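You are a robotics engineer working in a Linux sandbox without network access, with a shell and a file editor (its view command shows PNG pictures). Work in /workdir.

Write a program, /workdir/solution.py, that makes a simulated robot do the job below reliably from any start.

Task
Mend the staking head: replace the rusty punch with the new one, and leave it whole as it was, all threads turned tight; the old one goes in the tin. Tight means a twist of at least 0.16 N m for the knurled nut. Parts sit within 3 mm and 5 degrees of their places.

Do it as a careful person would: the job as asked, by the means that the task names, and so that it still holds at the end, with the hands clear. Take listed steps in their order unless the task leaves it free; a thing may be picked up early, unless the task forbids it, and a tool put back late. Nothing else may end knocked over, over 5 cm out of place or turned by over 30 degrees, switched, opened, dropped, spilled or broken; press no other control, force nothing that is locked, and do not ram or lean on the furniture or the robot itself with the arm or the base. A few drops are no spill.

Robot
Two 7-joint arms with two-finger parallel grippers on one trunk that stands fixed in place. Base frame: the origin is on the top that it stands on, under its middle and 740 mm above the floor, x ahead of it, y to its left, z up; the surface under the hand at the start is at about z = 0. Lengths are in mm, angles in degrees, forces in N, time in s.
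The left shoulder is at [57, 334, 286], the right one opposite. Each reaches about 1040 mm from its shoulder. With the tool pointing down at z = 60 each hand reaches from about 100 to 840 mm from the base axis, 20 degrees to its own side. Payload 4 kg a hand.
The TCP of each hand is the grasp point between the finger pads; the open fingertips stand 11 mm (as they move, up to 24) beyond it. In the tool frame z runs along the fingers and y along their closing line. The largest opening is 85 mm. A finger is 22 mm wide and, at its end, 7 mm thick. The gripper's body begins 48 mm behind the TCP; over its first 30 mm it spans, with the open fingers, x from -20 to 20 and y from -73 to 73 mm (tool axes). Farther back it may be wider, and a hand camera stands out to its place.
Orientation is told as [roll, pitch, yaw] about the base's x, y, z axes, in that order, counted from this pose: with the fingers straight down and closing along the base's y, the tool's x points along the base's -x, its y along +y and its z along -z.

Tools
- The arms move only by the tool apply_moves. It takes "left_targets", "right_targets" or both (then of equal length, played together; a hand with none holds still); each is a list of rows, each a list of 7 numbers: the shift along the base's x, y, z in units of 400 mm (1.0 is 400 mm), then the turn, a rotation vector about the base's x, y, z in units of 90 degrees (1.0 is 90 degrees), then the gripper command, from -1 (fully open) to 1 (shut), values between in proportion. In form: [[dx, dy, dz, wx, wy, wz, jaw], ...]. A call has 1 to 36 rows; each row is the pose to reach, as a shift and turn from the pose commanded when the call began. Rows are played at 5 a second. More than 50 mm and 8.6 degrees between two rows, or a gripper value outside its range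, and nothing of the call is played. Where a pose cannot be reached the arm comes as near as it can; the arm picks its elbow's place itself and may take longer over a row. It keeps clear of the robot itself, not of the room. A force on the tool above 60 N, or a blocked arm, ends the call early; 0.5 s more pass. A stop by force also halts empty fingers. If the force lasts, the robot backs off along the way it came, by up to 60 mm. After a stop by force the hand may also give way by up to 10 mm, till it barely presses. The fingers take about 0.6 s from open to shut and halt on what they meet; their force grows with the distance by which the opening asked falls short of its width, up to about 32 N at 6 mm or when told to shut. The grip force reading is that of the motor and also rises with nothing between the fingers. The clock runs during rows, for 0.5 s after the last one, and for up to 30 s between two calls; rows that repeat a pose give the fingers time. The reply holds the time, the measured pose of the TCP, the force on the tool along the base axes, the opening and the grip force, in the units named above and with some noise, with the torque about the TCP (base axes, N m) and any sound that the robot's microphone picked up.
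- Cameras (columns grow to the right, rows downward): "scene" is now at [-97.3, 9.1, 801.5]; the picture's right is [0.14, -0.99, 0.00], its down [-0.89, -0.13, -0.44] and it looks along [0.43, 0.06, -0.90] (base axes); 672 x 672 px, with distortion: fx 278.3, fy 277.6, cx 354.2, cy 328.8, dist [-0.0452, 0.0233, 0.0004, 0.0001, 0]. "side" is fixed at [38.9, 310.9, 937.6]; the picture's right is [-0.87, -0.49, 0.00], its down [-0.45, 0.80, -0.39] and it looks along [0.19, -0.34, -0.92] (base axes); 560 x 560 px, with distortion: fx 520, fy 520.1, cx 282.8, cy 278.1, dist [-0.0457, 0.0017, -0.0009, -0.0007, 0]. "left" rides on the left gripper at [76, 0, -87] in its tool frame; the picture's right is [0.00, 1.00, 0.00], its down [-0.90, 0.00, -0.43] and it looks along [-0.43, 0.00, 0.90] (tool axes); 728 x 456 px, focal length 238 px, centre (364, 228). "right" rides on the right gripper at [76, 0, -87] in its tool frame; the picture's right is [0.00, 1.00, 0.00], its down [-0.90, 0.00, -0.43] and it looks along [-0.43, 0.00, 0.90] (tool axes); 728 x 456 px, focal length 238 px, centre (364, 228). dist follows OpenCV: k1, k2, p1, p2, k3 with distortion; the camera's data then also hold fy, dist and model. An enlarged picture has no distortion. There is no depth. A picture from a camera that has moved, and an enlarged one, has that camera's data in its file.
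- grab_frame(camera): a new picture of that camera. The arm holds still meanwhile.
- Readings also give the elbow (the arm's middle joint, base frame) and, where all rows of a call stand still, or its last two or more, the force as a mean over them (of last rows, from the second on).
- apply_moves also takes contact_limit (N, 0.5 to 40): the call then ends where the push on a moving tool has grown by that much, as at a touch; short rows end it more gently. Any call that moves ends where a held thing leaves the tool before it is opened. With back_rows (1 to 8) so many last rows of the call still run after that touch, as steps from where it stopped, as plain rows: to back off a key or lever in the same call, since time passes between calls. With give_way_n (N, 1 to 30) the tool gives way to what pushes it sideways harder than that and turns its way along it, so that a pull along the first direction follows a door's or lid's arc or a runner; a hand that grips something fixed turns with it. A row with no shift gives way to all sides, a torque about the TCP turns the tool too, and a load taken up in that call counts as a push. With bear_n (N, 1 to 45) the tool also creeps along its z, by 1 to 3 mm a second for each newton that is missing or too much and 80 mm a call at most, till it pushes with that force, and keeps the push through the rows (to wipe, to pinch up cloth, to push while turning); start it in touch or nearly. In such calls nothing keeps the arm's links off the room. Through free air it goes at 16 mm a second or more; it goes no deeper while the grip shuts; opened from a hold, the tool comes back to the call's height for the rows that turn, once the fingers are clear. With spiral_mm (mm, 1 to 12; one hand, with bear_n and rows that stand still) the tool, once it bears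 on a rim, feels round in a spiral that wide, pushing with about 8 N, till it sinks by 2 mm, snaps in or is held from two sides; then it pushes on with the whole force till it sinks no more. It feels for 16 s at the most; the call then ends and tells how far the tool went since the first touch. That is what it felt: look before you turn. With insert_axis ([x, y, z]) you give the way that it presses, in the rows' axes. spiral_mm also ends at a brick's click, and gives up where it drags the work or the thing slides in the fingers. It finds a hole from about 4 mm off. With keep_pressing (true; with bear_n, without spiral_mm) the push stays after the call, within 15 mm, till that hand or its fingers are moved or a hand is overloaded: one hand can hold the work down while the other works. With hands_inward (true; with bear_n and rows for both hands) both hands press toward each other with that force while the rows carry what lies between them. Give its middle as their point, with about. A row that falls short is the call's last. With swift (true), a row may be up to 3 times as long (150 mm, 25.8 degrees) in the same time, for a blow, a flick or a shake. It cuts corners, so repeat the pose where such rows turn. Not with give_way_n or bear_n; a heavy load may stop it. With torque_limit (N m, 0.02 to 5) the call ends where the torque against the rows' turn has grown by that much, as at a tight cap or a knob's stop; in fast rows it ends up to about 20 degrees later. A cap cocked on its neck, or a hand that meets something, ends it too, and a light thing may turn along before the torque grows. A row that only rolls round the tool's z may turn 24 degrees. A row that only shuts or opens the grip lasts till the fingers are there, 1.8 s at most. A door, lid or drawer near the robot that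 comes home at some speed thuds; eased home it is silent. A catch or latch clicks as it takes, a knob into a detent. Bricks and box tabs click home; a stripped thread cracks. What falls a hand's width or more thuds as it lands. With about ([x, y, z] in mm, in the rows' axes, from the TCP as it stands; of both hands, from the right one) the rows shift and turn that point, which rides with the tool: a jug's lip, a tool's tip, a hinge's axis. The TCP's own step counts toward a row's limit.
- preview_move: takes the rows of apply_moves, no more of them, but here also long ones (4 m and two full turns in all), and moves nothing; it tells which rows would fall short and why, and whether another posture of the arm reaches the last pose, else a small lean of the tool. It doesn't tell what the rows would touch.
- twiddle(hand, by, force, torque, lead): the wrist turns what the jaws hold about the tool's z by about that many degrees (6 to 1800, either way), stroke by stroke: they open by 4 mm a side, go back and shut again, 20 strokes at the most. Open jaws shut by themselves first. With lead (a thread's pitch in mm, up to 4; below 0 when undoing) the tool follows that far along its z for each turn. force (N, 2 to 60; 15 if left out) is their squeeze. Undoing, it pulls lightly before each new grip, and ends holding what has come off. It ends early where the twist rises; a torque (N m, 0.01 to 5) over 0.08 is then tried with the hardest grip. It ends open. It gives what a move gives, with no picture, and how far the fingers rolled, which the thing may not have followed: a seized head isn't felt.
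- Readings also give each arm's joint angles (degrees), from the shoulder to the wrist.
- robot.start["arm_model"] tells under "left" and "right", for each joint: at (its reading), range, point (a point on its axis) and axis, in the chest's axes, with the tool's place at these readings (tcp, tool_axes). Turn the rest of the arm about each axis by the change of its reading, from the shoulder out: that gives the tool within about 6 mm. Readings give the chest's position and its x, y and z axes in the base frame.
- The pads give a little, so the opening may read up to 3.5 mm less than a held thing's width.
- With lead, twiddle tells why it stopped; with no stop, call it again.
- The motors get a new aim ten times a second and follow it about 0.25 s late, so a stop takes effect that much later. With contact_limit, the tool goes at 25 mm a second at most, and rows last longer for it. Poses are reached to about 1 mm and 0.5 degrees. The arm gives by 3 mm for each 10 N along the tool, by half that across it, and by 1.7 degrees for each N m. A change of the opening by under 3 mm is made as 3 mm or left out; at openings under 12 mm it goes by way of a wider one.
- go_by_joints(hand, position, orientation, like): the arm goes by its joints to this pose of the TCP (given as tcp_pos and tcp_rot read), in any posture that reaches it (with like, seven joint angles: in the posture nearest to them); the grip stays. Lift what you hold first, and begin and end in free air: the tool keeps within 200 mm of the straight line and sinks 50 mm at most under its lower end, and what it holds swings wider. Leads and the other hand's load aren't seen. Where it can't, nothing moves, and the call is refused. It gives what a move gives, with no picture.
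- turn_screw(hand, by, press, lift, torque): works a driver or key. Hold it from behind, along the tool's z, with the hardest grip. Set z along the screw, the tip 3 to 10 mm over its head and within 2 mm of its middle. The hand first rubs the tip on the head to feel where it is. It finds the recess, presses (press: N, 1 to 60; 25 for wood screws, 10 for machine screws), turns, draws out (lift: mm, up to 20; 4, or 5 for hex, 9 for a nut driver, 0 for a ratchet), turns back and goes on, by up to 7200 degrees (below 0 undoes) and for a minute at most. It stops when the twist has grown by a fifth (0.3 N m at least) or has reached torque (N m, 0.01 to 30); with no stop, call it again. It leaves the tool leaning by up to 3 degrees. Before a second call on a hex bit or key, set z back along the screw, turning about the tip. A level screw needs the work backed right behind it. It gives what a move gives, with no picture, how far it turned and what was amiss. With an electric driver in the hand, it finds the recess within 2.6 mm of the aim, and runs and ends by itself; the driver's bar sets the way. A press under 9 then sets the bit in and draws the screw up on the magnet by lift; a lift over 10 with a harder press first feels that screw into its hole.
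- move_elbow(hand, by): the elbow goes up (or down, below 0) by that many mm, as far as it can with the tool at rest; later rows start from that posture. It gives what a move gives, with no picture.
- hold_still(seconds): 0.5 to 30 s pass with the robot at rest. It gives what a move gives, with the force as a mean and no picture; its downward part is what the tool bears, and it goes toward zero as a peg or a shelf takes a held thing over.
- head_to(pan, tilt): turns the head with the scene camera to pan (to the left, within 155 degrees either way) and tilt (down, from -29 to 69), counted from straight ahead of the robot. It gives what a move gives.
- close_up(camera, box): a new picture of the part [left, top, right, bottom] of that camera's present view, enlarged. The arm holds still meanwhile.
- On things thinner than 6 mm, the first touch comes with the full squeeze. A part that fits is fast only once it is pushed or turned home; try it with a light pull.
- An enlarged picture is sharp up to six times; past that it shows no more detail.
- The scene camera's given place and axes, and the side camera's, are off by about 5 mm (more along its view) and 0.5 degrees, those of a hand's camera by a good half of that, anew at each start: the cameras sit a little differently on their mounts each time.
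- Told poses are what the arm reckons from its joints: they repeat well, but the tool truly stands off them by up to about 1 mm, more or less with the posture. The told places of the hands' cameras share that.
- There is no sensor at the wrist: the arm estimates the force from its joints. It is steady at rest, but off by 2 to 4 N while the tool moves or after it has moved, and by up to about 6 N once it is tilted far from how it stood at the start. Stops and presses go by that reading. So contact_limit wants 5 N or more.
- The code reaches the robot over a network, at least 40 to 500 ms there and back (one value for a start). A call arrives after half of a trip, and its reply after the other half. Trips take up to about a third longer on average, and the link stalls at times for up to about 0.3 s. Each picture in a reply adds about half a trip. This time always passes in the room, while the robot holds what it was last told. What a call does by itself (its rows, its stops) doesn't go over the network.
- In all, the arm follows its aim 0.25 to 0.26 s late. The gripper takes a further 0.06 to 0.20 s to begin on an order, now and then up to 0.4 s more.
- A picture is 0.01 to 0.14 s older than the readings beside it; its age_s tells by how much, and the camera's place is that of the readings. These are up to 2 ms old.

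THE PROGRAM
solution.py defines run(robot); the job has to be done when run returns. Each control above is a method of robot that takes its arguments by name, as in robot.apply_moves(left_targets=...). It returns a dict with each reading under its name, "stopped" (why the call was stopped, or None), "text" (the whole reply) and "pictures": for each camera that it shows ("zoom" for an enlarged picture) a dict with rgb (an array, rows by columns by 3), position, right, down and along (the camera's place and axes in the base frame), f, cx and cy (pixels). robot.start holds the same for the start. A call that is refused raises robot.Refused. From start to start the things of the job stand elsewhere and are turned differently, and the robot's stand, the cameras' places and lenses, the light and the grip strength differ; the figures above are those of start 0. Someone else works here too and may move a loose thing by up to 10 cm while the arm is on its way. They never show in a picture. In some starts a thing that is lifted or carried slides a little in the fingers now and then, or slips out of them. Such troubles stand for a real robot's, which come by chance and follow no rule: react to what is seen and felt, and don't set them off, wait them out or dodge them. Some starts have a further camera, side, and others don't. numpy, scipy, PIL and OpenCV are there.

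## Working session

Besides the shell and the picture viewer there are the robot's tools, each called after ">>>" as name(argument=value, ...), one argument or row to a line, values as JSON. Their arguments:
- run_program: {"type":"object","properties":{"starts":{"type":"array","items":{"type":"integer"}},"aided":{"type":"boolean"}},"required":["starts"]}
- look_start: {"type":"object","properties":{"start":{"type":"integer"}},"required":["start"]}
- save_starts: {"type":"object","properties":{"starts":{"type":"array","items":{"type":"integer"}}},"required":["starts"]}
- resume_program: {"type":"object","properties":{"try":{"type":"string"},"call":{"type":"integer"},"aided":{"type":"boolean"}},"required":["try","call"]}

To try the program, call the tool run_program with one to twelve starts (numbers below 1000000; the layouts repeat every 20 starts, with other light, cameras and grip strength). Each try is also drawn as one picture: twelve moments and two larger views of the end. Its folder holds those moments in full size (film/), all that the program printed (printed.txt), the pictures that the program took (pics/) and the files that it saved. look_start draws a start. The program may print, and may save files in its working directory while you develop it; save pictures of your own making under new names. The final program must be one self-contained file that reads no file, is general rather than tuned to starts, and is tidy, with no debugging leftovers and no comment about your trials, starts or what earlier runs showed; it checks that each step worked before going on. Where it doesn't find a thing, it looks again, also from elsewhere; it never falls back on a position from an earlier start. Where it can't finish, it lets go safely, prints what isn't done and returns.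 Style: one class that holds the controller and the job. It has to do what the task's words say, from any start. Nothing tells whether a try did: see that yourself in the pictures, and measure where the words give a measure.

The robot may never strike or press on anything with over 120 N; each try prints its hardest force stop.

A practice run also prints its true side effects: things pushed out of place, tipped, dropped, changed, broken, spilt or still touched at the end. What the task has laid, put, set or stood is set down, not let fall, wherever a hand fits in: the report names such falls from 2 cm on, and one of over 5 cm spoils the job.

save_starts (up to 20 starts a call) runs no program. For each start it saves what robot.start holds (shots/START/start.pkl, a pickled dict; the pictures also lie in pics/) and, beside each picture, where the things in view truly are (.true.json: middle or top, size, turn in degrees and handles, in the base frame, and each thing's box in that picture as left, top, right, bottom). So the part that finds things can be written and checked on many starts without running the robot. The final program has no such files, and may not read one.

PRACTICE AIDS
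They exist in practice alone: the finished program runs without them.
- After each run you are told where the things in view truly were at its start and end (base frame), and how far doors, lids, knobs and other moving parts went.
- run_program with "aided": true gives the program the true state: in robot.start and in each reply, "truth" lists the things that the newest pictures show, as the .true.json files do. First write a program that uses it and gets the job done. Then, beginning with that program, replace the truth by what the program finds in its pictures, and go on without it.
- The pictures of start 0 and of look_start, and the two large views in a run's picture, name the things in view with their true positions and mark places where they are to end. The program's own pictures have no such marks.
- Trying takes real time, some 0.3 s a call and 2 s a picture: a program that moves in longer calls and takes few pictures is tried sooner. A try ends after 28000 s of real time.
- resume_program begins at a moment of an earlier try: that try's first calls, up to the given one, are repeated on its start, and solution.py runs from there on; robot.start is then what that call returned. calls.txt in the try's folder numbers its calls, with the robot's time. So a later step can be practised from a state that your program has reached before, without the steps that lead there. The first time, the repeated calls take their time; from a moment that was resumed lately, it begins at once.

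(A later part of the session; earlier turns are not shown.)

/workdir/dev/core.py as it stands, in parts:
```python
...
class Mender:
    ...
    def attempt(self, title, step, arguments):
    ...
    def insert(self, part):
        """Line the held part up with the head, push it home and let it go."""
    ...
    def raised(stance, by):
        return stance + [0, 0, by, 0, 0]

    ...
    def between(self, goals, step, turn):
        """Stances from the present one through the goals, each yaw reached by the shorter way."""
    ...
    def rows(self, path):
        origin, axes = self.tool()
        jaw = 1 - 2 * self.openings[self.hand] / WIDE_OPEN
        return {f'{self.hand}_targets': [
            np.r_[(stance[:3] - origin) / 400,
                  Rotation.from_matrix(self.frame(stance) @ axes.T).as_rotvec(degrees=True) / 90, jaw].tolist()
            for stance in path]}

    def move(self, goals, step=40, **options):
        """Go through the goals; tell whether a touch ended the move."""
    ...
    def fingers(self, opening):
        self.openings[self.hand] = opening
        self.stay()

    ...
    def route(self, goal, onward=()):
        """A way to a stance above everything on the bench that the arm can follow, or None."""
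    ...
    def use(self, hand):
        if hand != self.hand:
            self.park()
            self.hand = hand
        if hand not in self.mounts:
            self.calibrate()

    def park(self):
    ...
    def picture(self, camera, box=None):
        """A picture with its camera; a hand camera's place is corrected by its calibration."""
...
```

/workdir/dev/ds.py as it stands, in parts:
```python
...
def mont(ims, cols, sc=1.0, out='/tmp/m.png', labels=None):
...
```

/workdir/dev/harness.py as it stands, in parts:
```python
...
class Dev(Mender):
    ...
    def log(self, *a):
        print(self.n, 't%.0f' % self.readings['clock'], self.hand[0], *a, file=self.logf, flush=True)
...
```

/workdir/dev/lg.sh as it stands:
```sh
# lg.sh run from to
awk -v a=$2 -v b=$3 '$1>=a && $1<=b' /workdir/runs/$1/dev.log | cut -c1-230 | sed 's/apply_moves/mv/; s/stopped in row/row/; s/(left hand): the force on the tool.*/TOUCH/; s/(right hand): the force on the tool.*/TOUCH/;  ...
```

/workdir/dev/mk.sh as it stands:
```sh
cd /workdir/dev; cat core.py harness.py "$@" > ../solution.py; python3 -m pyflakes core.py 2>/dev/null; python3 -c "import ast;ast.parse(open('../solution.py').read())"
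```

```bash
cd /workdir && sed -n 1108,1180p dev/core.py; cat runs/020_start6/printed.txt runs/020_start8/printed.txt runs/020_start9/printed.txt; ls runs/020_start6
```

```text
            if quality > FIT_OK:
                self.mounts[self.hand] = mount
                return
            options = [option for option in options if abs(self.wrap(option[1][3] - yaw)) > 45]
        raise RuntimeError(f'the {self.hand} camera does not see its fingers')

    def fit_mount(self, views):
        def edges(view, pose):
            points, tangents = self.pad_edges(view.width)
            return pose[0] + (points - CAMERA_AT) @ pose[1].T, tangents @ pose[1].T

        for view in views:
            view.eye, view.axes = CAMERA_AT, CAMERA_AXES
            self.find_edges(view)
        pose = (CAMERA_AT, LEVEL)
        for reach, count in ((12.5, 21), (1.5, 7)):
            shifts = self.grid(LEVEL, reach, count)
            score = sum(self.agreement(view, *edges(view, pose), shifts, max(2, reach / count * view.f / 100)) for view in views)
            pose = (pose[0] + shifts[score.argmax()], LEVEL)
        pose = self.refine(views, edges, pose, self.freedom(3 * LEVEL, 0.006 * LEVEL))
        quality = np.mean([self.agreement(view, *edges(view, pose)) for view in views])
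        return (CAMERA_AT + (CAMERA_AT - pose[0]) @ pose[1], CAMERA_AXES @ pose[1]), quality

    def pad_edges(self, width):
        """Points and tangents of the edges of the pads that their camera sees, in the tool frame."""
        end = self.tip(width) + 0.002 * width
        root, half, corner, y = end - PAD.length, PAD.half, PAD.corner, width / 2 + 0.075
        sight = CAMERA_AT[[0, 2]] - (half - corner, end - corner)
        grazing = np.arctan2(sight[1], sight[0]) + np.arccos(corner / np.linalg.norm(sight))
        x, z = half - corner + corner * np.cos(grazing), end - corner + corner * np.sin(grazing)
        lines = [((half, y + PAD.rubber, root + 1), (half, y + PAD.rubber, end - corner), 24),
                 ((half, y + PAD.thick, root + 1), (half, y + PAD.thick, end - corner), 24),
                 ((-half, y, root + 1), (-half, y, end - corner), 24),
                 ((half, y + PAD.rubber + 0.7, root), (half, y + PAD.thick - 0.7, root), 8),
                 ((x, y + 0.7, z), (x, y + PAD.thick - 0.7, z), 12),
                 ((corner - half, y, end), (half - corner, y, end), 8)]
        arc = np.radians(np.linspace(10, 80, 8))
        points = np.vstack([np.linspace(a, b, count) for a, b, count in lines] + [
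            np.c_[corner - half - corner * np.cos(arc), np.full(8, y), end - corner + corner * np.sin(arc)]])
        tangents = np.vstack([np.tile(np.subtract(b, a), (count, 1)) for a, b, count in lines] + [
            np.c_[np.sin(arc), np.zeros(8), np.cos(arc)]])
        return np.vstack([points, points * [1, -1, 1]]), np.vstack([tangents, tangents * [1, -1, 1]])

    # ------------------------------------------------------------------ fitting edges

    def fit(self, view, model, poses, directions, reach, freedom):
        """Search the poses, shifted along two directions, for the best fit of a model; return it and its quality."""
        def edges(_, pose):
            return self.model_edges(view, model, pose)

        self.find_edges(view)
        scale = view.f / np.linalg.norm(poses[0][0] + model.solids[-1][1] * UP - view.eye)
        step = max(reach / 14, 2 / scale)
        shifts = self.grid(directions, reach, 2 * int(reach / step) + 1)
        starts = []
        for pose in poses:
            points, tangents = edges(view, pose)
            if len(points) >= 20:
                score = self.agreement(view, points, tangents, shifts, max(1.5, 0.6 * step * scale))
                starts.append((score.max(), (pose[0] + shifts[score.argmax()], pose[1])))
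        fits = [(poses[0], 0.0)]
        shifts = self.grid(directions, min(2 * step, reach), 13)
        for _, pose in sorted(starts, key=lambda start: -start[0])[:3]:
            pose = (pose[0] + shifts[self.agreement(view, *edges(view, pose), shifts).argmax()], pose[1])
            pose = self.refine([view], edges, pose, freedom)
            fits.append((pose, self.agreement(view, *edges(view, pose))[0]))
        return max(fits, key=lambda fit: fit[1])

    @staticmethod
    def freedom(shifts, turns):
        """Motions of one standard deviation as rows of (shift in mm, turn in radians)."""
        return np.vstack([np.c_[shifts, np.zeros((len(shifts), 3))], np.c_[np.zeros((len(turns), 3)), turns]])

slid knurled nut 73
slid rusty punch 108
search brass collar 158
Trying to fit the brass collar: neither hand gets there.
Trying to fit the brass collar: neither hand gets there.
Trying to fit the brass collar: neither hand gets there.
Trying to fit the brass collar: neither hand gets there.
Trying to fit the brass collar: neither hand gets there.
Not done: fit the brass collar; fit the knurled nut; fit the guard cap; take the hands away
Trying to put the rusty punch in the tin: the rusty punch left the fingers.
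search rusty punch 110
Trying to put the rusty punch in the tin: neither hand gets there.
Trying to put the rusty punch in the tin: neither hand gets there.
Trying to put the rusty punch in the tin: neither hand gets there.
Trying to put the rusty punch in the tin: neither hand gets there.
Not done: put the rusty punch in the tin; fit the new punch; fit the brass collar; fit the knurled nut; fit the guard cap; take the hands away
Trying to fit the brass collar: the fingers do not get round the brass collar.
The staking head is mended.
calls.txt
dev.log
film
film.png
pics
printed.txt
solution.py
state_114.pkl
state_148.pkl
state_188.pkl
state_23.pkl
state_40.pkl
state_78.pkl
state_95.pkl
views.pkl
```

```bash
cd /workdir && grep -n "=====\|SEARCH\|found\|SLID\|RAISED\|sightings" runs/020_start6/dev.log | cut -c1-220; echo; grep -n "=====\|SEARCH\|found\|SLID\|RAISED\|sightings" runs/020_start8/dev.log | cut -c1-220
```

```text
1:0 t0 r ===== find the head, the tin and the new punch
21:23 t38 r ===== take off the guard cap
40:40 t68 r ===== take off the knurled nut
74:73 t202 r hold knurled nut [ 0.8 -0.  27. ] pitch 0.0 SLID ([300.0, -148.0, 40.0], -105.0, 0)
81:78 t210 r ===== take off the brass collar
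100:95 t237 r ===== put the rusty punch in the tin
113:108 t256 r hold rusty punch [-2.5 -0.2 41.6] pitch -1.0 SLID ([206.0, 229.0, 86.0], -157.0, 1)
119:114 t265 r ===== fit the new punch
152:148 t318 l ===== fit the brass collar
161:158 t339 r SEARCH brass collar
167:165 t352 r sightings v31 brass collar [[64.0, 56.0, 0.0], [310.0, 90.0, 0.0], [242.0, -24.0, 66.0], [244.0, -0.0, 66.0]] ([63.0, 57.0, 6.0], -73.0, 0)
186:181 t375 r sightings v36 brass collar [[60.0, 56.0, 0.0], [246.0, 164.0, 4.0], [250.0, 190.0, 0.0], [144.0, 278.0, 0.0]] ([63.0, 57.0, 6.0], -73.0, 0)
189:182 t375 r found [62.4 57.2  6. ] [ 0.01 -0.    1.  ] ([63.0, 57.0, 6.0], -73.0, 0)
191:188 t382 r ===== take the hands away

1:0 t0 r ===== find the head, the tin and the new punch
21:23 t33 r ===== take off the guard cap
40:40 t61 r ===== take off the knurled nut
81:78 t197 r ===== take off the brass collar
100:95 t221 r ===== put the rusty punch in the tin
110:106 t241 r apply_moves RAISED the rusty punch left the fingers
113:110 t247 r SEARCH rusty punch
118:115 t255 r sightings v17 rusty punch [[198.0, 98.0, 0.0], [178.0, 106.0, 0.0], [148.0, 22.0, 0.0], [300.0, 170.0, 0.0]] ([188.0, 104.0, 5.0], -111.0, 90)
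123:119 t259 r found [186.8 104.7   5.3] [-0.94  0.35  0.  ] ([188.0, 104.0, 5.0], -111.0, 90)
125:124 t264 r ===== take the hands away
```

View /workdir/runs/020_start6/film.png

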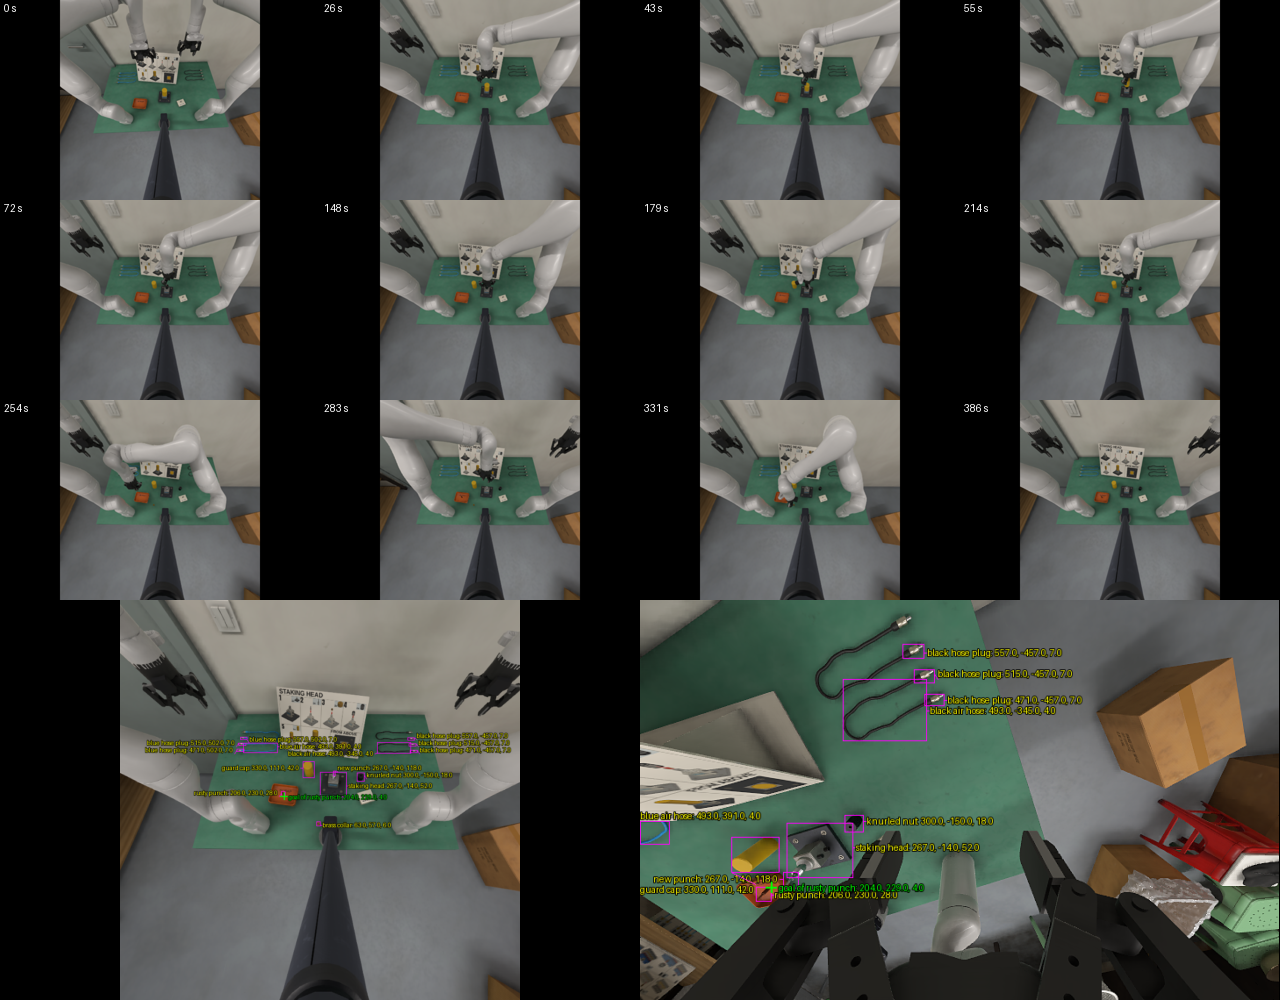

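View /workdir/runs/020_start8/film.png

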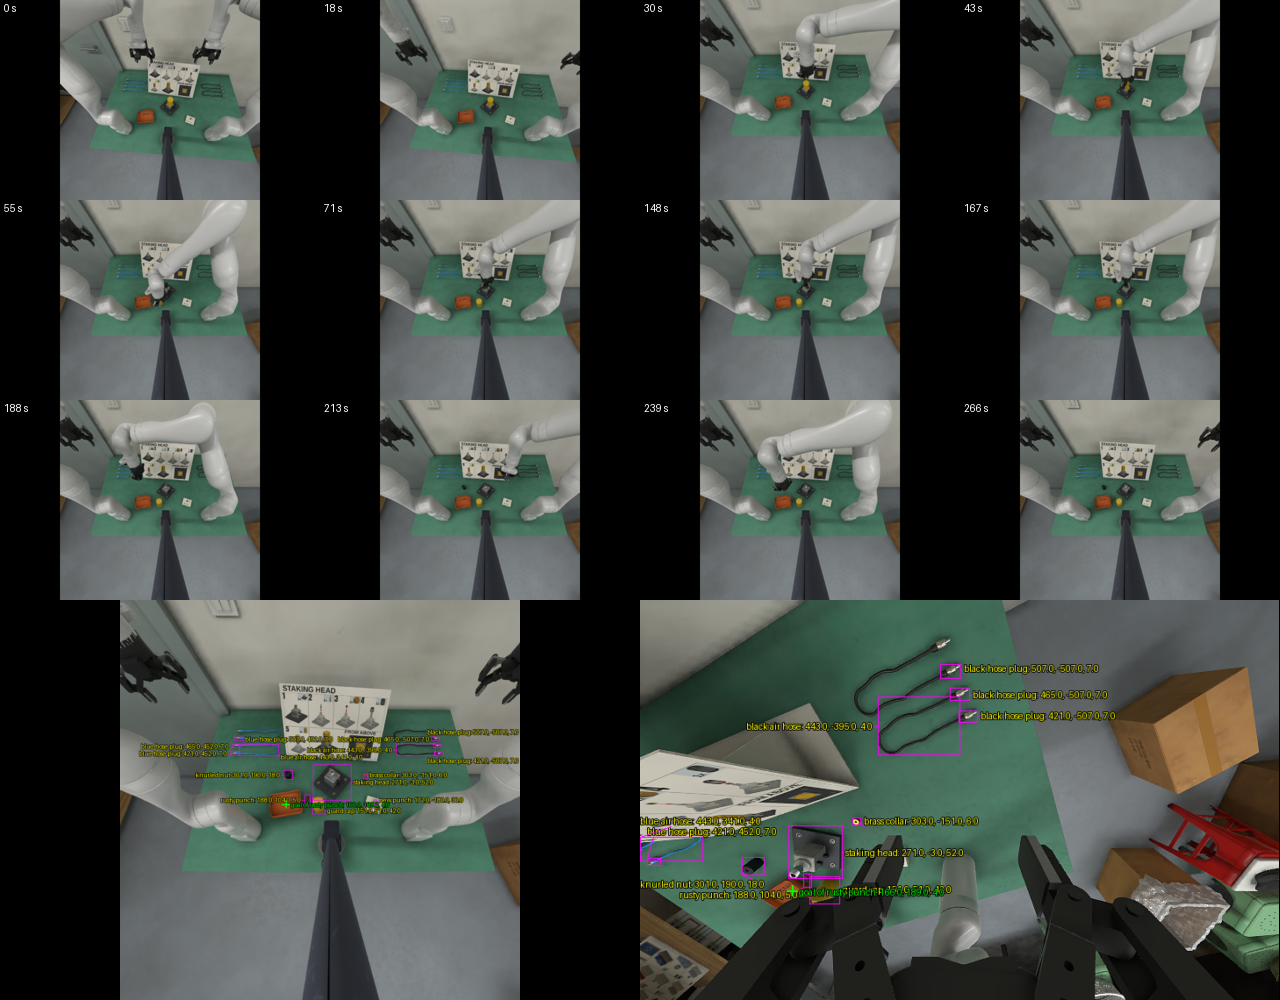

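```bash
cd /workdir && sh dev/lg.sh 020_start6 148 190; ls runs/020_start6/pics | tail -30
```

```text
148 t318 l   fit v28 ['holder'] n 1 reach 6 at [267.4,-15.1,1.5] axis [0,0,1.0] moved [0.1,-0.2,1.5] q 0.76 0.2s
148 t318 l   fit v28 ['punch'] n 9 reach 0.5 at [267.8,-16.0,97.6] axis [0,1.0] moved [0.4,-0.9,2.1] q 0.58 0.1s
148 t318 l ===== fit the brass collar
150 t323 l mv [379.7,470.3,379.9,-156.3,0.0] w 69.9 F [0,-0.5,0.8]   
152 t328 r mv [129.5,109.1,189.2,-104.9,-0.2] w 28.5 F [1.4,-0.9,0.5]   
153 t331 r mv [130.2,110.1,85.7,-105.0,0.1] w 32.6 F [1.5,0.2,1.1]   
154 t331 r   fit v29 ['collar'] n 1 reach 22 at [129.3,109.4,1.8] axis [0,0.01,1.0] moved [-0.1,-0.1,0.3] q 0.84 0.2s
155 t332 r mv [128.9,109.1,86.6,-105.0,0.1] w 32.6 F [1.7,0,0.4]   
156 t336 r mv [129.0,109.5,27.9,-105.1,0.1] w 32.6 F [1.1,0.1,0.2] {'cl': 8}  
157 t336 r   fit v30 ['collar'] n 1 reach 4 at [125.2,109.0,1.7] axis [0,0.01,1.0] moved [-4.2,-0.4,-0.0] q 0.02 0.2s
158 t339 r mv [128.9,109.2,189.2,-105.1,0.1] w 32.6 F [1.9,-0.6,-0.2]   
158 t339 r SEARCH brass collar
160 t344 r mv [379.2,-470.2,379.6,156.2,0.0] w 32.6 F [1.6,-0.2,-0.3]   
163 t350 r mv [268.8,-14.7,204.8,-120,-0.4] w 32.6 F [0.5,0.4,-0.3]   
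164 t352 r mv [266.7,-15.6,203.6,-120,0.3] w 70.3 F [1.5,-0.4,0.5]   
165 t352 r   fit v32 ['holder','punch'] n 1 reach 8 at [267.6,-14.2,1.2] axis [0,0,1.0] moved [0.2,0.9,1.2] q 0.75 0.3s
165 t352 r   fit v32 ['collar'] n 9 reach 0.5 at [267.5,-14.6,120.8] axis [0,0,1.0] moved [-0.1,-0.5,1.6] q 0.16 0.1s
165 t352 r sightings v31 brass collar [[64.0,56.0,0.0],[310,90,0.0],[242.0,-24.0,66.0],[244.0,66.0]] ([63.0,57.0,6.0],-73.0,0)
167 t357 r mv [310.1,90,203.8,-29.9,0.0] w 70.3 F [1.0,-0.5,-0.6]   
168 t358 r mv [310.2,90.5,204.2,-30,-0.1] w 70.3 F [0.8,-1.0,-0.3]   
169 t358 r   fit v33 ['collar'] n 1 reach 16.75 at [322.3,97.6,-0.0] axis [0,1.0] moved [12.3,7.6,-0.0] q 0.16 0.2s
169 t358 r   fit v33 ['collar'] n 36 reach 16.75 at [321.2,77.1,7.9] axis [0.44,0.9,-0.0] moved [16.7,-12.9,-0.0] q 0.42 0.9s
171 t364 r mv [241.8,-23.6,204.2,-119.9,0.3] w 70.3 F [1.5,0,0.7]   
172 t365 r mv [242.2,-24.1,203.9,-120.3,0.0] w 70.3 F [1.5,0.4,0.2]   
173 t365 r   fit v34 ['collar'] n 1 reach 16.75 at [258.5,-19.1,66.1] axis [0,0,1.0] moved [16.3,4.8,0.1] q 0.21 0.2s
173 t365 r   fit v34 ['collar'] n 36 reach 16.75 at [255.6,-16.8,73.8] axis [0.9,-0.43,0.02] moved [18.9,7.1,-0.1] q 0.40 0.9s
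173 t365 r   fit v34 ['collar'] n 1 reach 16.75 at [256.4,-36.4,9.9] axis [0,0,1.0] moved [14.2,-12.5,-0.1] q 0.28 0.1s
173 t365 r   fit v34 ['collar'] n 36 reach 16.75 at [259.9,-36.4,18.0] axis [-0.94,0.34,0.01] moved [23.2,-12.5,0.1] q 0.52 0.8s
175 t369 r mv [244.1,-0.7,203.8,-119.7,-0.4] w 70.3 F [1.2,-0.7,0.8]   
176 t370 r mv [243.8,0.7,203.8,-119.8,0.1] w 70.3 F [1.4,-0.7,0.8]   
177 t370 r   fit v35 ['collar'] n 1 reach 16.75 at [256.4,-11.2,65.9] axis [0,0,1.0] moved [12.3,-11.1,-0.1] q 0.21 0.2s
177 t370 r   fit v35 ['collar'] n 36 reach 16.75 at [246.9,-9.3,73.8] axis [0.98,-0.19,-0.03] moved [8.3,-9.2,-0.1] q 0.43 0.9s
177 t370 r   fit v35 ['collar'] n 1 reach 16.75 at [244.1,-5.6,10.0] axis [0,0,1.0] moved [0.1,-5.6,-0.0] q 0.14 0.1s
177 t370 r   fit v35 ['collar'] n 36 reach 16.75 at [250.5,-0.7,17.9] axis [-0.85,0.53,-0.0] moved [12.0,-0.6,-0.0] q 0.48 0.9s
179 t374 r mv [328.2,-14.8,203.8,-120.3,0.0] w 70.3 F [1.7,0.4,0.4]   
180 t375 r mv [327.1,-13.5,204.3,-120.2,0.1] w 70.3 F [2.4,-0.2,-0.3]   
181 t375 r sightings v36 brass collar [[60,56.0,0.0],[246.0,164.0,4.0],[250,190,0.0],[144.0,278.0,0.0]] ([63.0,57.0,6.0],-73.0,0)
182 t375 r   fit v37 ['collar'] n 1 reach 16.75 at [62.4,57.2,0.5] axis [0.01,0,1.0] moved [2.4,1.2,0.5] q 0.92 0.2s
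182 t375 r   fit v37 ['collar'] n 36 reach 16.75 at [58.3,57.4,7.3] axis [1.0,-0.04,-0.01] moved [3.8,1.4,-0.6] q 0.56 0.9s
182 t375 r found [62.4 57.2  6. ] [ 0.01 -0.    1.  ] ([63.0,57.0,6.0],-73.0,0)
184 t382 r mv [379.8,-470.2,379.7,156.6,-0.1] w 70.3 F [1.5,0.2,-0.6]   
188 t382 r ===== take the hands away
168_zoom.json
168_zoom.png
175_zoom.json
175_zoom.png
182_zoom.json
182_zoom.png
185_zoom.json
185_zoom.png
189_zoom.json
189_zoom.png
194_zoom.json
194_zoom.png
198_zoom.json
198_zoom.png
202_zoom.json
202_zoom.png
207_zoom.json
207_zoom.png
211_right.json
211_right.png
212_zoom.json
212_zoom.png
215_zoom.json
215_zoom.png
216_zoom.json
216_zoom.png
217_zoom.json
217_zoom.png
218_zoom.json
218_zoom.png
```

```bash
cd /workdir && ls runs/020_start6/pics | grep -v json | tr '\n' ' '; cat dev/ov.py; cat start0/pics/000_side.json | head -50
```

```text
000_left.png 000_right.png 000_scene.png 000_side.png 012_zoom.png 018_zoom.png 020_zoom.png 023_zoom.png 028_zoom.png 032_zoom.png 043_zoom.png 050_zoom.png 055_zoom.png 092_zoom.png 097_zoom.png 102_zoom.png 111_zoom.png 116_zoom.png 121_zoom.png 130_right.png 131_zoom.png 136_zoom.png 137_right.png 146_zoom.png 149_zoom.png 151_zoom.png 155_zoom.png 158_zoom.png 165_zoom.png 166_zoom.png 168_zoom.png 175_zoom.png 182_zoom.png 185_zoom.png 189_zoom.png 194_zoom.png 198_zoom.png 202_zoom.png 207_zoom.png 211_right.png 212_zoom.png 215_zoom.png 216_zoom.png 217_zoom.png 218_zoom.png # overlay: python3 ov.py run k1 k2 ... (fit index after colon)
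import sys; from ds import *
V=pickle.load(open(f'/workdir/runs/{sys.argv[1]}/views.pkl','rb')); ims=[]; lab=[]
for a in sys.argv[2:]:
    k,_,i=a.partition(':'); v=V[int(k)-1]; im=cv2.imdecode(v['rgb'],1); raw=im.copy(); t='v'+k
    F=v.get('fits',[])
    if F and i!='n':
        f=F[int(i) if i else -1]; t+=' q%.2f'%f['q']
        uv=f['uv']
        for u in uv: cv2.circle(im,(int(round(u[0]*4)),int(round(u[1]*4))),3,(255,0,255),-1,cv2.LINE_AA,2)
        if len(uv):
            c=(uv.min(0)+uv.max(0))/2; h=int(max(np.ptp(uv,axis=0).max()/2+25,70))
            cut=lambda x: cv2.resize(cv2.getRectSubPix(x,(2*h,2*h),tuple(map(float,c))),(380,380),interpolation=cv2.INTER_CUBIC)
            ims+=[cut(raw),cut(im)]; lab+=[t,'']; continue
    s=380/raw.shape[0]; w=cv2.resize(raw,None,fx=s,fy=s); w=np.pad(w,((0,0),(0,max(760-w.shape[1],0)),(0,0)))
    ims+=[np.ascontiguousarray(w[:,:380]),np.ascontiguousarray(w[:,380:760])]; lab+=[t,'']
mont(ims,4,labels=lab)
{"position": [38.9, 310.9, 937.6], "right": [-0.872, -0.4895, 0.0], "down": [-0.4497, 0.8011, -0.3949], "along": [0.1933, -0.3443, -0.9187], "f": 520.0, "cx": 282.8, "cy": 278.1, "fy": 520.1, "dist": [-0.0457, 0.0017, -0.0009, -0.0007, 0], "model": "radial", "age_s": 0.039}
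```

View /workdir/runs/020_start6/pics/211_right.png

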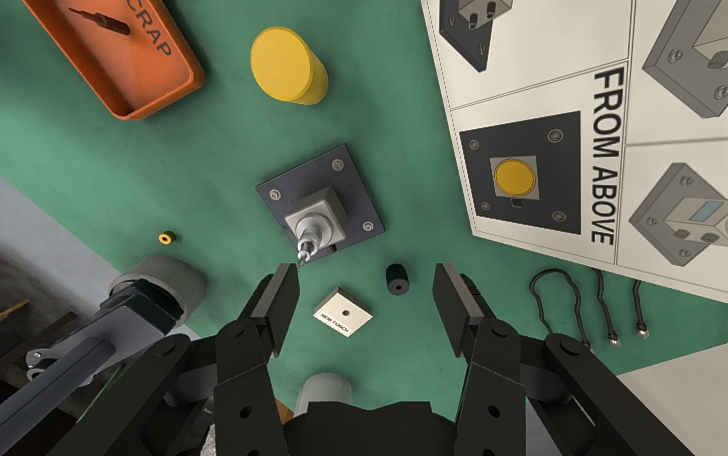

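View /workdir/start0/pics/000_side.png

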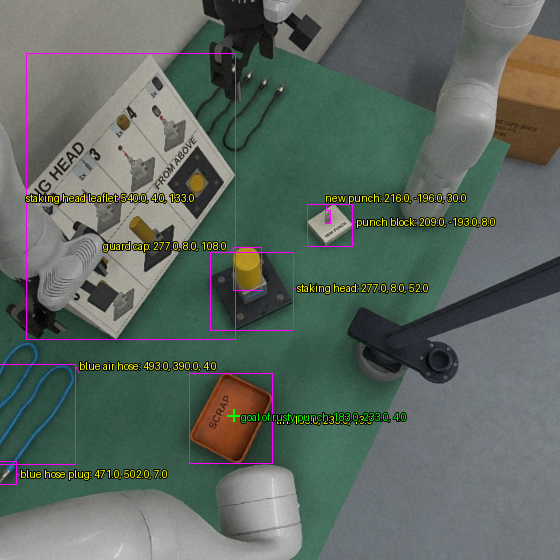

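```bash
cd /workdir && cat dev/ds.py; python3 - <<'E'
import cv2, json, numpy as np, glob
ims=[]
def load(p):
    j=json.load(open(p.replace('.png','.json'))); return cv2.imread(p), j
def proj(j,P):
    R=np.array([j['right'],j['down'],j['along']]); L=(P-np.array(j['position']))@R.T
    xy=L[:,:2]/L[:,2:]
    if 'dist' in j:
        r2=(xy**2).sum(1,keepdims=True); xy=xy*(1+j['dist'][0]*r2+j['dist'][1]*r2**2)
    return xy*j['f']+[j['cx']-.5,j['cy']-.5], L[:,2]
cands=[]
for p in glob.glob('runs/020_*/pics/*_right.png')+glob.glob('runs/020_*/pics/*_left.png')+glob.glob('runs/020_*/pics/000_side.png'):
    j=json.load(open(p.replace('.png','.json')))
    uv,z=proj(j,np.array([[0,0,0.],[0,0,150]]))
    if (z>50).all() and (uv[:,0]>30).all() and (uv[:,0]<(700 if 'side' not in p else 520)).all() and (uv[:,1]>30).all() and (uv[:,1]<(330 if 'side' not in p else 520)).all():
        cands.append((p,np.round(j['position']),np.round(uv)))
for c in cands: print(c[0],c[1],c[2].tolist())
E
```

```text
import pickle, cv2, numpy as np, glob
from PIL import Image, ImageDraw
def load(run):
    S = pickle.load(open(f'/workdir/runs/{run}/shots.pkl', 'rb'))
    for s in S:
        s['pic']['rgb'] = cv2.imdecode(s['pic']['rgb'], 1); s['run'] = run
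    return S
def mont(ims, cols, sc=1.0, out='/tmp/m.png', labels=None):
    ims = [Image.fromarray(i) for i in ims]
    ims = [i.resize((int(i.width*sc), int(i.height*sc)), Image.LANCZOS) for i in ims]
    w = max(i.width for i in ims); h = max(i.height for i in ims)
    M = Image.new('RGB', (w*cols, h*((len(ims)+cols-1)//cols)))
    for k, i in enumerate(ims):
        if labels: ImageDraw.Draw(i).text((3, 3), labels[k], fill=(255, 0, 255))
        M.paste(i, ((k % cols)*w, (k//cols)*h))
    M.save(out)
runs/020_start9/pics/000_side.png [ -23. -164. 1014.] [[216.0, 361.0], [205.0, 354.0]]
runs/020_start15/pics/000_side.png [ 434. -102. 1008.] [[217.0, 235.0], [207.0, 197.0]]
runs/020_start5/pics/000_side.png [ 239. -237. 1037.] [[244.0, 271.0], [239.0, 243.0]]
runs/020_start10/pics/000_side.png [ 141.   63. 1022.] [[348.0, 336.0], [359.0, 335.0]]
runs/020_start12/pics/000_side.png [-74. 166. 963.] [[338.0, 374.0], [348.0, 361.0]]
runs/020_start3/pics/000_side.png [ 360.  184. 1094.] [[313.0, 204.0], [317.0, 174.0]]
runs/020_start8/pics/000_side.png [ 201.   96. 1025.] [[373.0, 279.0], [389.0, 268.0]]
runs/020_start18/pics/000_side.png [-69.  48. 966.] [[285.0, 408.0], [286.0, 400.0]]
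runs/020_start6/pics/000_side.png [-150.   75. 1303.] [[316.0, 429.0], [321.0, 418.0]]
runs/020_start16/pics/000_side.png [ 278.  127. 1029.] [[193.0, 236.0], [179.0, 211.0]]
runs/020_start13/pics/000_side.png [ 36.   6. 977.] [[296.0, 419.0], [298.0, 422.0]]
runs/020_start14/pics/000_side.png [-21. 140. 967.] [[352.0, 375.0], [364.0, 368.0]]
```

```bash
cd /workdir && cat > dev/f_mast.py <<'E'
class F(Dev):
    def run(self):
        self.attempt('layout', self.find_layout, ())
        self.use('right')
        for st in ([150,-110,230,-36,0],[200,0,330,0,-30],[60,-170,260,-80,-20],[140,120,230,40,0]):
            st=np.array(st,float)
            for yaw in (st[3], st[3]+180):
                s=st.copy(); s[3]=yaw
                if yaw!=st[3]: s[4]=55
                g=self.route(s)
                if g: self.move(g); self.picture('right')
        self.park()
        self.move(self.route(np.array([200,0,200,180,0.])))
        self.fingers(26)
        for r in (55,65,75,90):
          for az in (0,45,90):
            xy=r*np.array([np.cos(np.radians(az)),np.sin(np.radians(az))])
            out=[]
            for dy,p in ((0,0),(0,20),(0,40),(180,0),(180,-20),(180,-35),(90,0)):
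                s=np.r_[xy,25,az+dy,p]
                s2=np.r_[200,0,200,s[3:]]
                t=self.robot.preview_move(**self.rows(self.between([s2,self.raised(s,100),s],300,60)))['text']
                out.append('ok' if 'every row is in' in t else t[22:150].replace('\n',' '))
            self.log(r,az,out)
DEV=F
E
sh dev/mk.sh f_mast.py
```

```text
(no output)
```

>>> run_program(
  starts=[6],
  aided=true,
)

```text
start 6: the program ran to its end; ended at 90 s after 131 calls; force stops 0; side effects: none; picture: runs/021_start6/film.png
truly, at the start (base frame, mm): staking head middle [267.0, -14.0, 52.0], turned -96.0 degrees; new punch middle [204.0, -170.0, 30.0], turned -72.0 degrees; guard cap middle [267.0, -14.0, 108.0], turned -96.0 degrees; tin top [204.0, 229.0, 4.0], turned -97.0 degrees; staking head leaflet middle [545.0, 48.0, 133.0], turned -99.0 degrees; black air hose middle [493.0, -345.0, 4.0]; tin middle [204.0, 229.0, 13.0], turned -97.0 degrees; punch block middle [196.0, -172.0, 8.0], turned -72.0 degrees
truly, at the end (base frame, mm): staking head middle [267.0, -14.0, 52.0], turned -96.0 degrees; new punch middle [204.0, -170.0, 30.0], turned -72.0 degrees; guard cap middle [267.0, -14.0, 108.0], turned -96.0 degrees; tin top [204.0, 229.0, 4.0], turned -97.0 degrees; punch block middle [196.0, -172.0, 8.0], turned -72.0 degrees; tin middle [204.0, 229.0, 13.0], turned -97.0 degrees; staking head leaflet middle [545.0, 48.0, 133.0], turned -99.0 degrees; blue hose plug middle [471.0, 502.0, 7.0], turned 180.0 degrees; blue hose plug middle [515.0, 502.0, 7.0], turned -180.0 degrees; blue air hose middle [493.0, 391.0, 4.0]; blue hose plug middle [557.0, 502.0, 7.0], turned -180.0 degrees
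```

```bash
cd /workdir && tail -32 runs/021_start6/dev.log | cut -c1-700; ls runs/021_start6/pics | grep -v json; python3 - <<'E'
import sys; sys.path.insert(0,'dev')
from ds import *
import json
ims=[]
for p in sorted(glob.glob('runs/021_start6/pics/*_right.png'))[1:]:
    im=cv2.imread(p)[...,::-1].copy(); j=json.load(open(p.replace('.png','.json')))
    R=np.array([j['right'],j['down'],j['along']])
    def pr(P):
        L=(P-np.array(j['position']))@R.T; return (L[:,:2]/L[:,2:].clip(1)*j['f']+[j['cx']-.5,j['cy']-.5])
    a=np.linspace(0,6.283,40)
    for z in (0,50,100,150):
        for u in pr(np.c_[45*np.cos(a),45*np.sin(a),a*0+z]): cv2.circle(im,(int(u[0]),int(u[1])),1,(255,0,255) if z%100==0 else (255,255,0),-1)
    ims.append(im)
mont(ims,2)
E
```

```text
18 t31 r apply_moves [270.2, -7.7, 235.6, -150.0, 0.2] w 14.4 F [1.3, -0.8, 0.1] J7 -39.2   
19 t31 r mount [-0.3 -1.4  2.4] q 0.94
21 t35 r apply_moves [270.1, -13.7, 203.6, -120.0, -0.4] w 14.4 F [1.4, 0.7, 1.0] J7 -14.1   
22 t36 r apply_moves [269.7, -14.9, 204.2, -120.1, 0.1] w 69.9 F [1.1, 0.6, 0.8] J7 -14.2   
23 t36 r   fit v5 ['cap'] n 4 reach 28 at [267.1, -14.4, 66.3] axis [0.0, 0.0, 1.0] moved [-2.9, -0.4, 0.3] q 0.90 0.4s
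23 t36 r layout [267. -14.   0.] 85 [207. 228.] [ 197. -170.]
25 t41 r apply_moves [150.2, -109.5, 230.2, -35.9, 0.0] w 69.9 F [1.8, 0.5, 0.0] J7 90.5   
27 t41 r preview short: row 7, 8 (row 7: the arm would meet the robot's body; short by 0.0 mm and 10.0 degrees; no clear posture reaches the last pose from here; it does with the tool turned by [
29 t44 r apply_moves [199.8, 0.3, 330.0, -0.1, -29.9] w 69.9 F [-0.3, 0.7, -0.4] J7 64.2   
31 t44 r preview short: row 7, 8 (row 7: the arm would meet the robot's body; short by 0.0 mm and 9.0 degrees; no clear posture reaches the last pose from here; it does with the tool turned by [9
33 t49 r apply_moves [59.8, -169.8, 259.5, -80.0, -19.8] w 69.9 F [0.3, 1.2, 0.4] J7 6.4   
35 t49 r preview short: row 6, 7, 8 (row 6: the arm would meet the robot's body; short by 0.0 mm and 20.0 degrees; another posture of the arm reaches the last pose)
37 t55 r apply_moves [140.6, -170.4, 260.2, 139.8, 38.3] w 69.9 F [0.3, 0.6, -0.9] J7 -62.4   
38 t60 r apply_moves [59.5, -169.8, 259.8, 100.6, 54.8] w 69.9 F [-1.0, 1.4, -1.7] J7 -150.3   
40 t60 r preview short: row 2, 3, 4, 5, 6, 7, 8 (row 2: the arm would meet the robot's body; short by 33.0 mm and 33.0 degrees; another posture of the arm reaches the last pose)
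41 t60 r preview short: row 2, 3, 4, 5, 6, 7, 8 (row 2: the arm would meet the robot's body; short by 47.0 mm and 27.0 degrees; another posture of the arm reaches the last pose)
42 t60 r preview short: row 2, 3, 4, 5 (row 2: the arm would meet the robot's body; short by 60.0 mm and 24.0 degrees; no clear posture reaches the last pose from here; it does with the tool turn
44 t66 r apply_moves [379.6, -470.8, 380.4, 156.2, -0.1] w 69.9 F [1.5, 0.5, 0.5] J7 -62.7   
46 t71 r apply_moves [199.7, 0.6, 199.7, -179.8, 0.4] w 69.9 F [2.3, -1.4, 0.1] J7 -99.7   
47 t72 r apply_moves [199.9, 0.3, 199.8, -179.8, 0.4] w 25.5 F [2.3, -1.4, 0.1] J7 -99.6   
47 t72 r 55 0 ["short: row 4, 5 (row 4: the arm would meet the robot's body; short by 29.0 mm and 0.0 degrees; no clear posture reaches the last", "short: row 6 (row 6: the arm would meet the robot's body; short by 49.0 mm and 0.0 degrees; no clear posture reaches the last po", "short: row 6 (row 6: the arm would meet the robot's body; short by 51.0 mm and 0.0 degrees; no clear posture reaches the last po", "short: row 3 (row 3: the arm would meet the robot's body; short by 58.0 mm and 0.0 degrees; no clear posture reaches the last po", "short: row 3 (row 3: the arm would meet the robot's body; short by 49.0 mm and 0.0 degrees; no clear posture reaches the last po", "short: row 3 (row 3: the
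47 t72 r 55 45 ["short: row 4, 5 (row 4: the arm would meet the robot's body; short by 14.0 mm and 0.0 degrees; no clear posture reaches the last", "short: row 4, 5 (row 4: the arm would meet the robot's body; short by 30.0 mm and 0.0 degrees; no clear posture reaches the last", "short: row 4, 5 (row 4: the arm would meet the robot's body; short by 10.0 mm and 0.0 degrees; no clear posture reaches the last", "short: row 3 (row 3: the arm would meet the robot's body; short by 85.0 mm and 0.0 degrees; no clear posture reaches the last po", "short: row 3 (row 3: the arm would meet the robot's body; short by 49.0 mm and 0.0 degrees; no clear posture reaches the last po", "short: row 3 (row 3: th
47 t72 r 55 90 ["short: row 3, 4 (row 3: the arm would meet the robot's body; short by 21.0 mm and 0.0 degrees; no clear posture reaches the last", "short: row 4 (row 4: the arm would meet the robot's body; short by 90.0 mm and 0.0 degrees; no clear posture reaches the last po", "short: row 3, 4 (row 3: the arm would meet the robot's body; short by 11.0 mm and 0.0 degrees; no clear posture reaches the last", "short: row 3, 4 (row 3: the arm would meet the robot's body; short by 8.0 mm and 0.0 degrees; no clear posture reaches the last ", "short: row 4 (row 4: the arm would meet the robot's body; short by 49.0 mm and 0.0 degrees; no clear posture reaches the last po", "short: row 4 (row 4: th
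47 t72 r 65 0 ["short: row 4, 5 (row 4: the arm would meet the robot's body; short by 19.0 mm and 0.0 degrees; no clear posture reaches the last", "short: row 6 (row 6: the arm would meet the robot's body; short by 45.0 mm and 0.0 degrees; another posture of the arm reaches t", "short: row 6 (row 6: the arm would meet the robot's body; short by 43.0 mm and 0.0 degrees; another posture of the arm reaches t", "short: row 3 (row 3: the arm would meet the robot's body; short by 18.0 mm and 0.0 degrees; no clear posture reaches the last po", "short: row 3 (row 3: the arm would meet the robot's body; short by 45.0 mm and 0.0 degrees; another posture of the arm reaches t", "short: row 3 (row 3: the
47 t72 r 65 45 ["short: row 4, 5 (row 4: the arm would meet the robot's body; short by 14.0 mm and 0.0 degrees; no clear posture reaches the last", "short: row 4, 5 (row 4: the arm would meet the robot's body; short by 29.0 mm and 0.0 degrees; no clear posture reaches the last", "short: row 4, 5 (row 4: the arm would meet the robot's body; short by 6.0 mm and 0.0 degrees; another posture of the arm reaches", "short: row 3 (row 3: the arm would meet the robot's body; short by 28.0 mm and 0.0 degrees; no clear posture reaches the last po", "short: row 3 (row 3: the arm would meet the robot's body; short by 45.0 mm and 0.0 degrees; another posture of the arm reaches t", "short: row 3 (row 3: th
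47 t72 r 65 90 ["short: row 3, 4 (row 3: the arm would meet the robot's body; short by 24.0 mm and 0.0 degrees; no clear posture reaches the last", "short: row 4 (row 4: the arm would meet the robot's body; short by 80.0 mm and 0.0 degrees; no clear posture reaches the last po", "short: row 3, 4 (row 3: the arm would meet the robot's body; short by 11.0 mm and 0.0 degrees; no clear posture reaches the last", "short: row 3, 4 (row 3: the arm would meet the robot's body; short by 6.0 mm and 0.0 degrees; no clear posture reaches the last ", "short: row 4 (row 4: the arm would meet the robot's body; short by 45.0 mm and 0.0 degrees; another posture of the arm reaches t", "short: row 4 (row 4: th
47 t72 r 75 0 ["short: row 4, 5 (row 4: the arm would meet the robot's body; short by 9.0 mm and 0.0 degrees; no clear posture reaches the last ", 'ok', "short: row 6 (row 6: the arm would meet the robot's body; short by 34.0 mm and 0.0 degrees; another posture of the arm reaches t", 'ok', 'ok', 'ok', "short: row 4 (row 4: the arm would meet the robot's body; short by 45.0 mm and 0.0 degrees; no clear posture reaches the last po"]
47 t72 r 75 45 ["short: row 4, 5 (row 4: the arm would meet the robot's body; short by 14.0 mm and 0.0 degrees; no clear posture reaches the last", "short: row 4, 5 (row 4: the arm would meet the robot's body; short by 28.0 mm and 0.0 degrees; another posture of the arm reache", "short: row 5 (row 5: the arm would meet the robot's body; short by 34.0 mm and 0.0 degrees; another posture of the arm reaches t", 'ok', 'ok', 'ok', "short: row 3 (row 3: the arm would meet the robot's body; short by 56.0 mm and 0.0 degrees; no clear posture reaches the last po"]
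47 t72 r 75 90 ["short: row 3, 4 (row 3: the arm would meet the robot's body; short by 23.0 mm and 0.0 degrees; no clear posture reaches the last", "short: row 4 (row 4: the arm would meet the robot's body; short by 30.0 mm and 0.0 degrees; another posture of the arm reaches t", "short: row 3, 4 (row 3: the arm would meet the robot's body; short by 6.0 mm and 0.0 degrees; no clear posture reaches the last ", 'ok', 'ok', 'short: row 4 (row 4: the arm would meet the other arm; short by 76.0 mm and 0.0 degrees; another posture of the arm reaches the ', "short: row 2, 3 (row 2: the arm would meet the robot's body; short by 6.0 mm and 0.0 degrees; no clear posture reaches the last "]
47 t72 r 90 0 ["short: row 5 (row 5: the arm would meet the robot's body; short by 74.0 mm and 0.0 degrees; no clear posture reaches the last po", 'ok', 'ok', 'ok', 'ok', 'ok', "short: row 4 (row 4: the arm would meet the robot's body; short by 15.0 mm and 0.0 degrees; no clear posture reaches the last po"]
47 t72 r 90 45 ["short: row 4, 5 (row 4: the arm would meet the robot's body; short by 16.0 mm and 0.0 degrees; no clear posture reaches the last", "short: row 4, 5 (row 4: the arm would meet the robot's body; short by 28.0 mm and 0.0 degrees; another posture of the arm reache", 'ok', 'ok', 'ok', 'ok', "short: row 3 (row 3: the arm would meet the robot's body; short by 19.0 mm and 0.0 degrees; no clear posture reaches the last po"]
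47 t72 r 90 90 ["short: row 3, 4 (row 3: the arm would meet the robot's body; short by 12.0 mm and 0.0 degrees; no clear posture reaches the last", "short: row 4 (row 4: the arm would meet the robot's body; short by 46.0 mm and 0.0 degrees; another posture of the arm reaches t", 'short: row 3, 4 (row 3: the arm would meet the other arm; short by 26.0 mm and 0.0 degrees; no clear posture reaches the last po', 'ok', 'ok', 'short: row 4 (row 4: the arm would meet the other arm; short by 89.0 mm and 0.0 degrees; no clear posture reaches the last pose ', "short: row 3 (row 3: the arm would meet the robot's body; short by 15.0 mm and 0.0 degrees; no clear posture reaches the last po"]
000_left.png
000_right.png
000_scene.png
000_side.png
012_zoom.png
018_zoom.png
020_zoom.png
023_zoom.png
028_zoom.png
031_right.png
036_right.png
041_right.png
048_right.png
```

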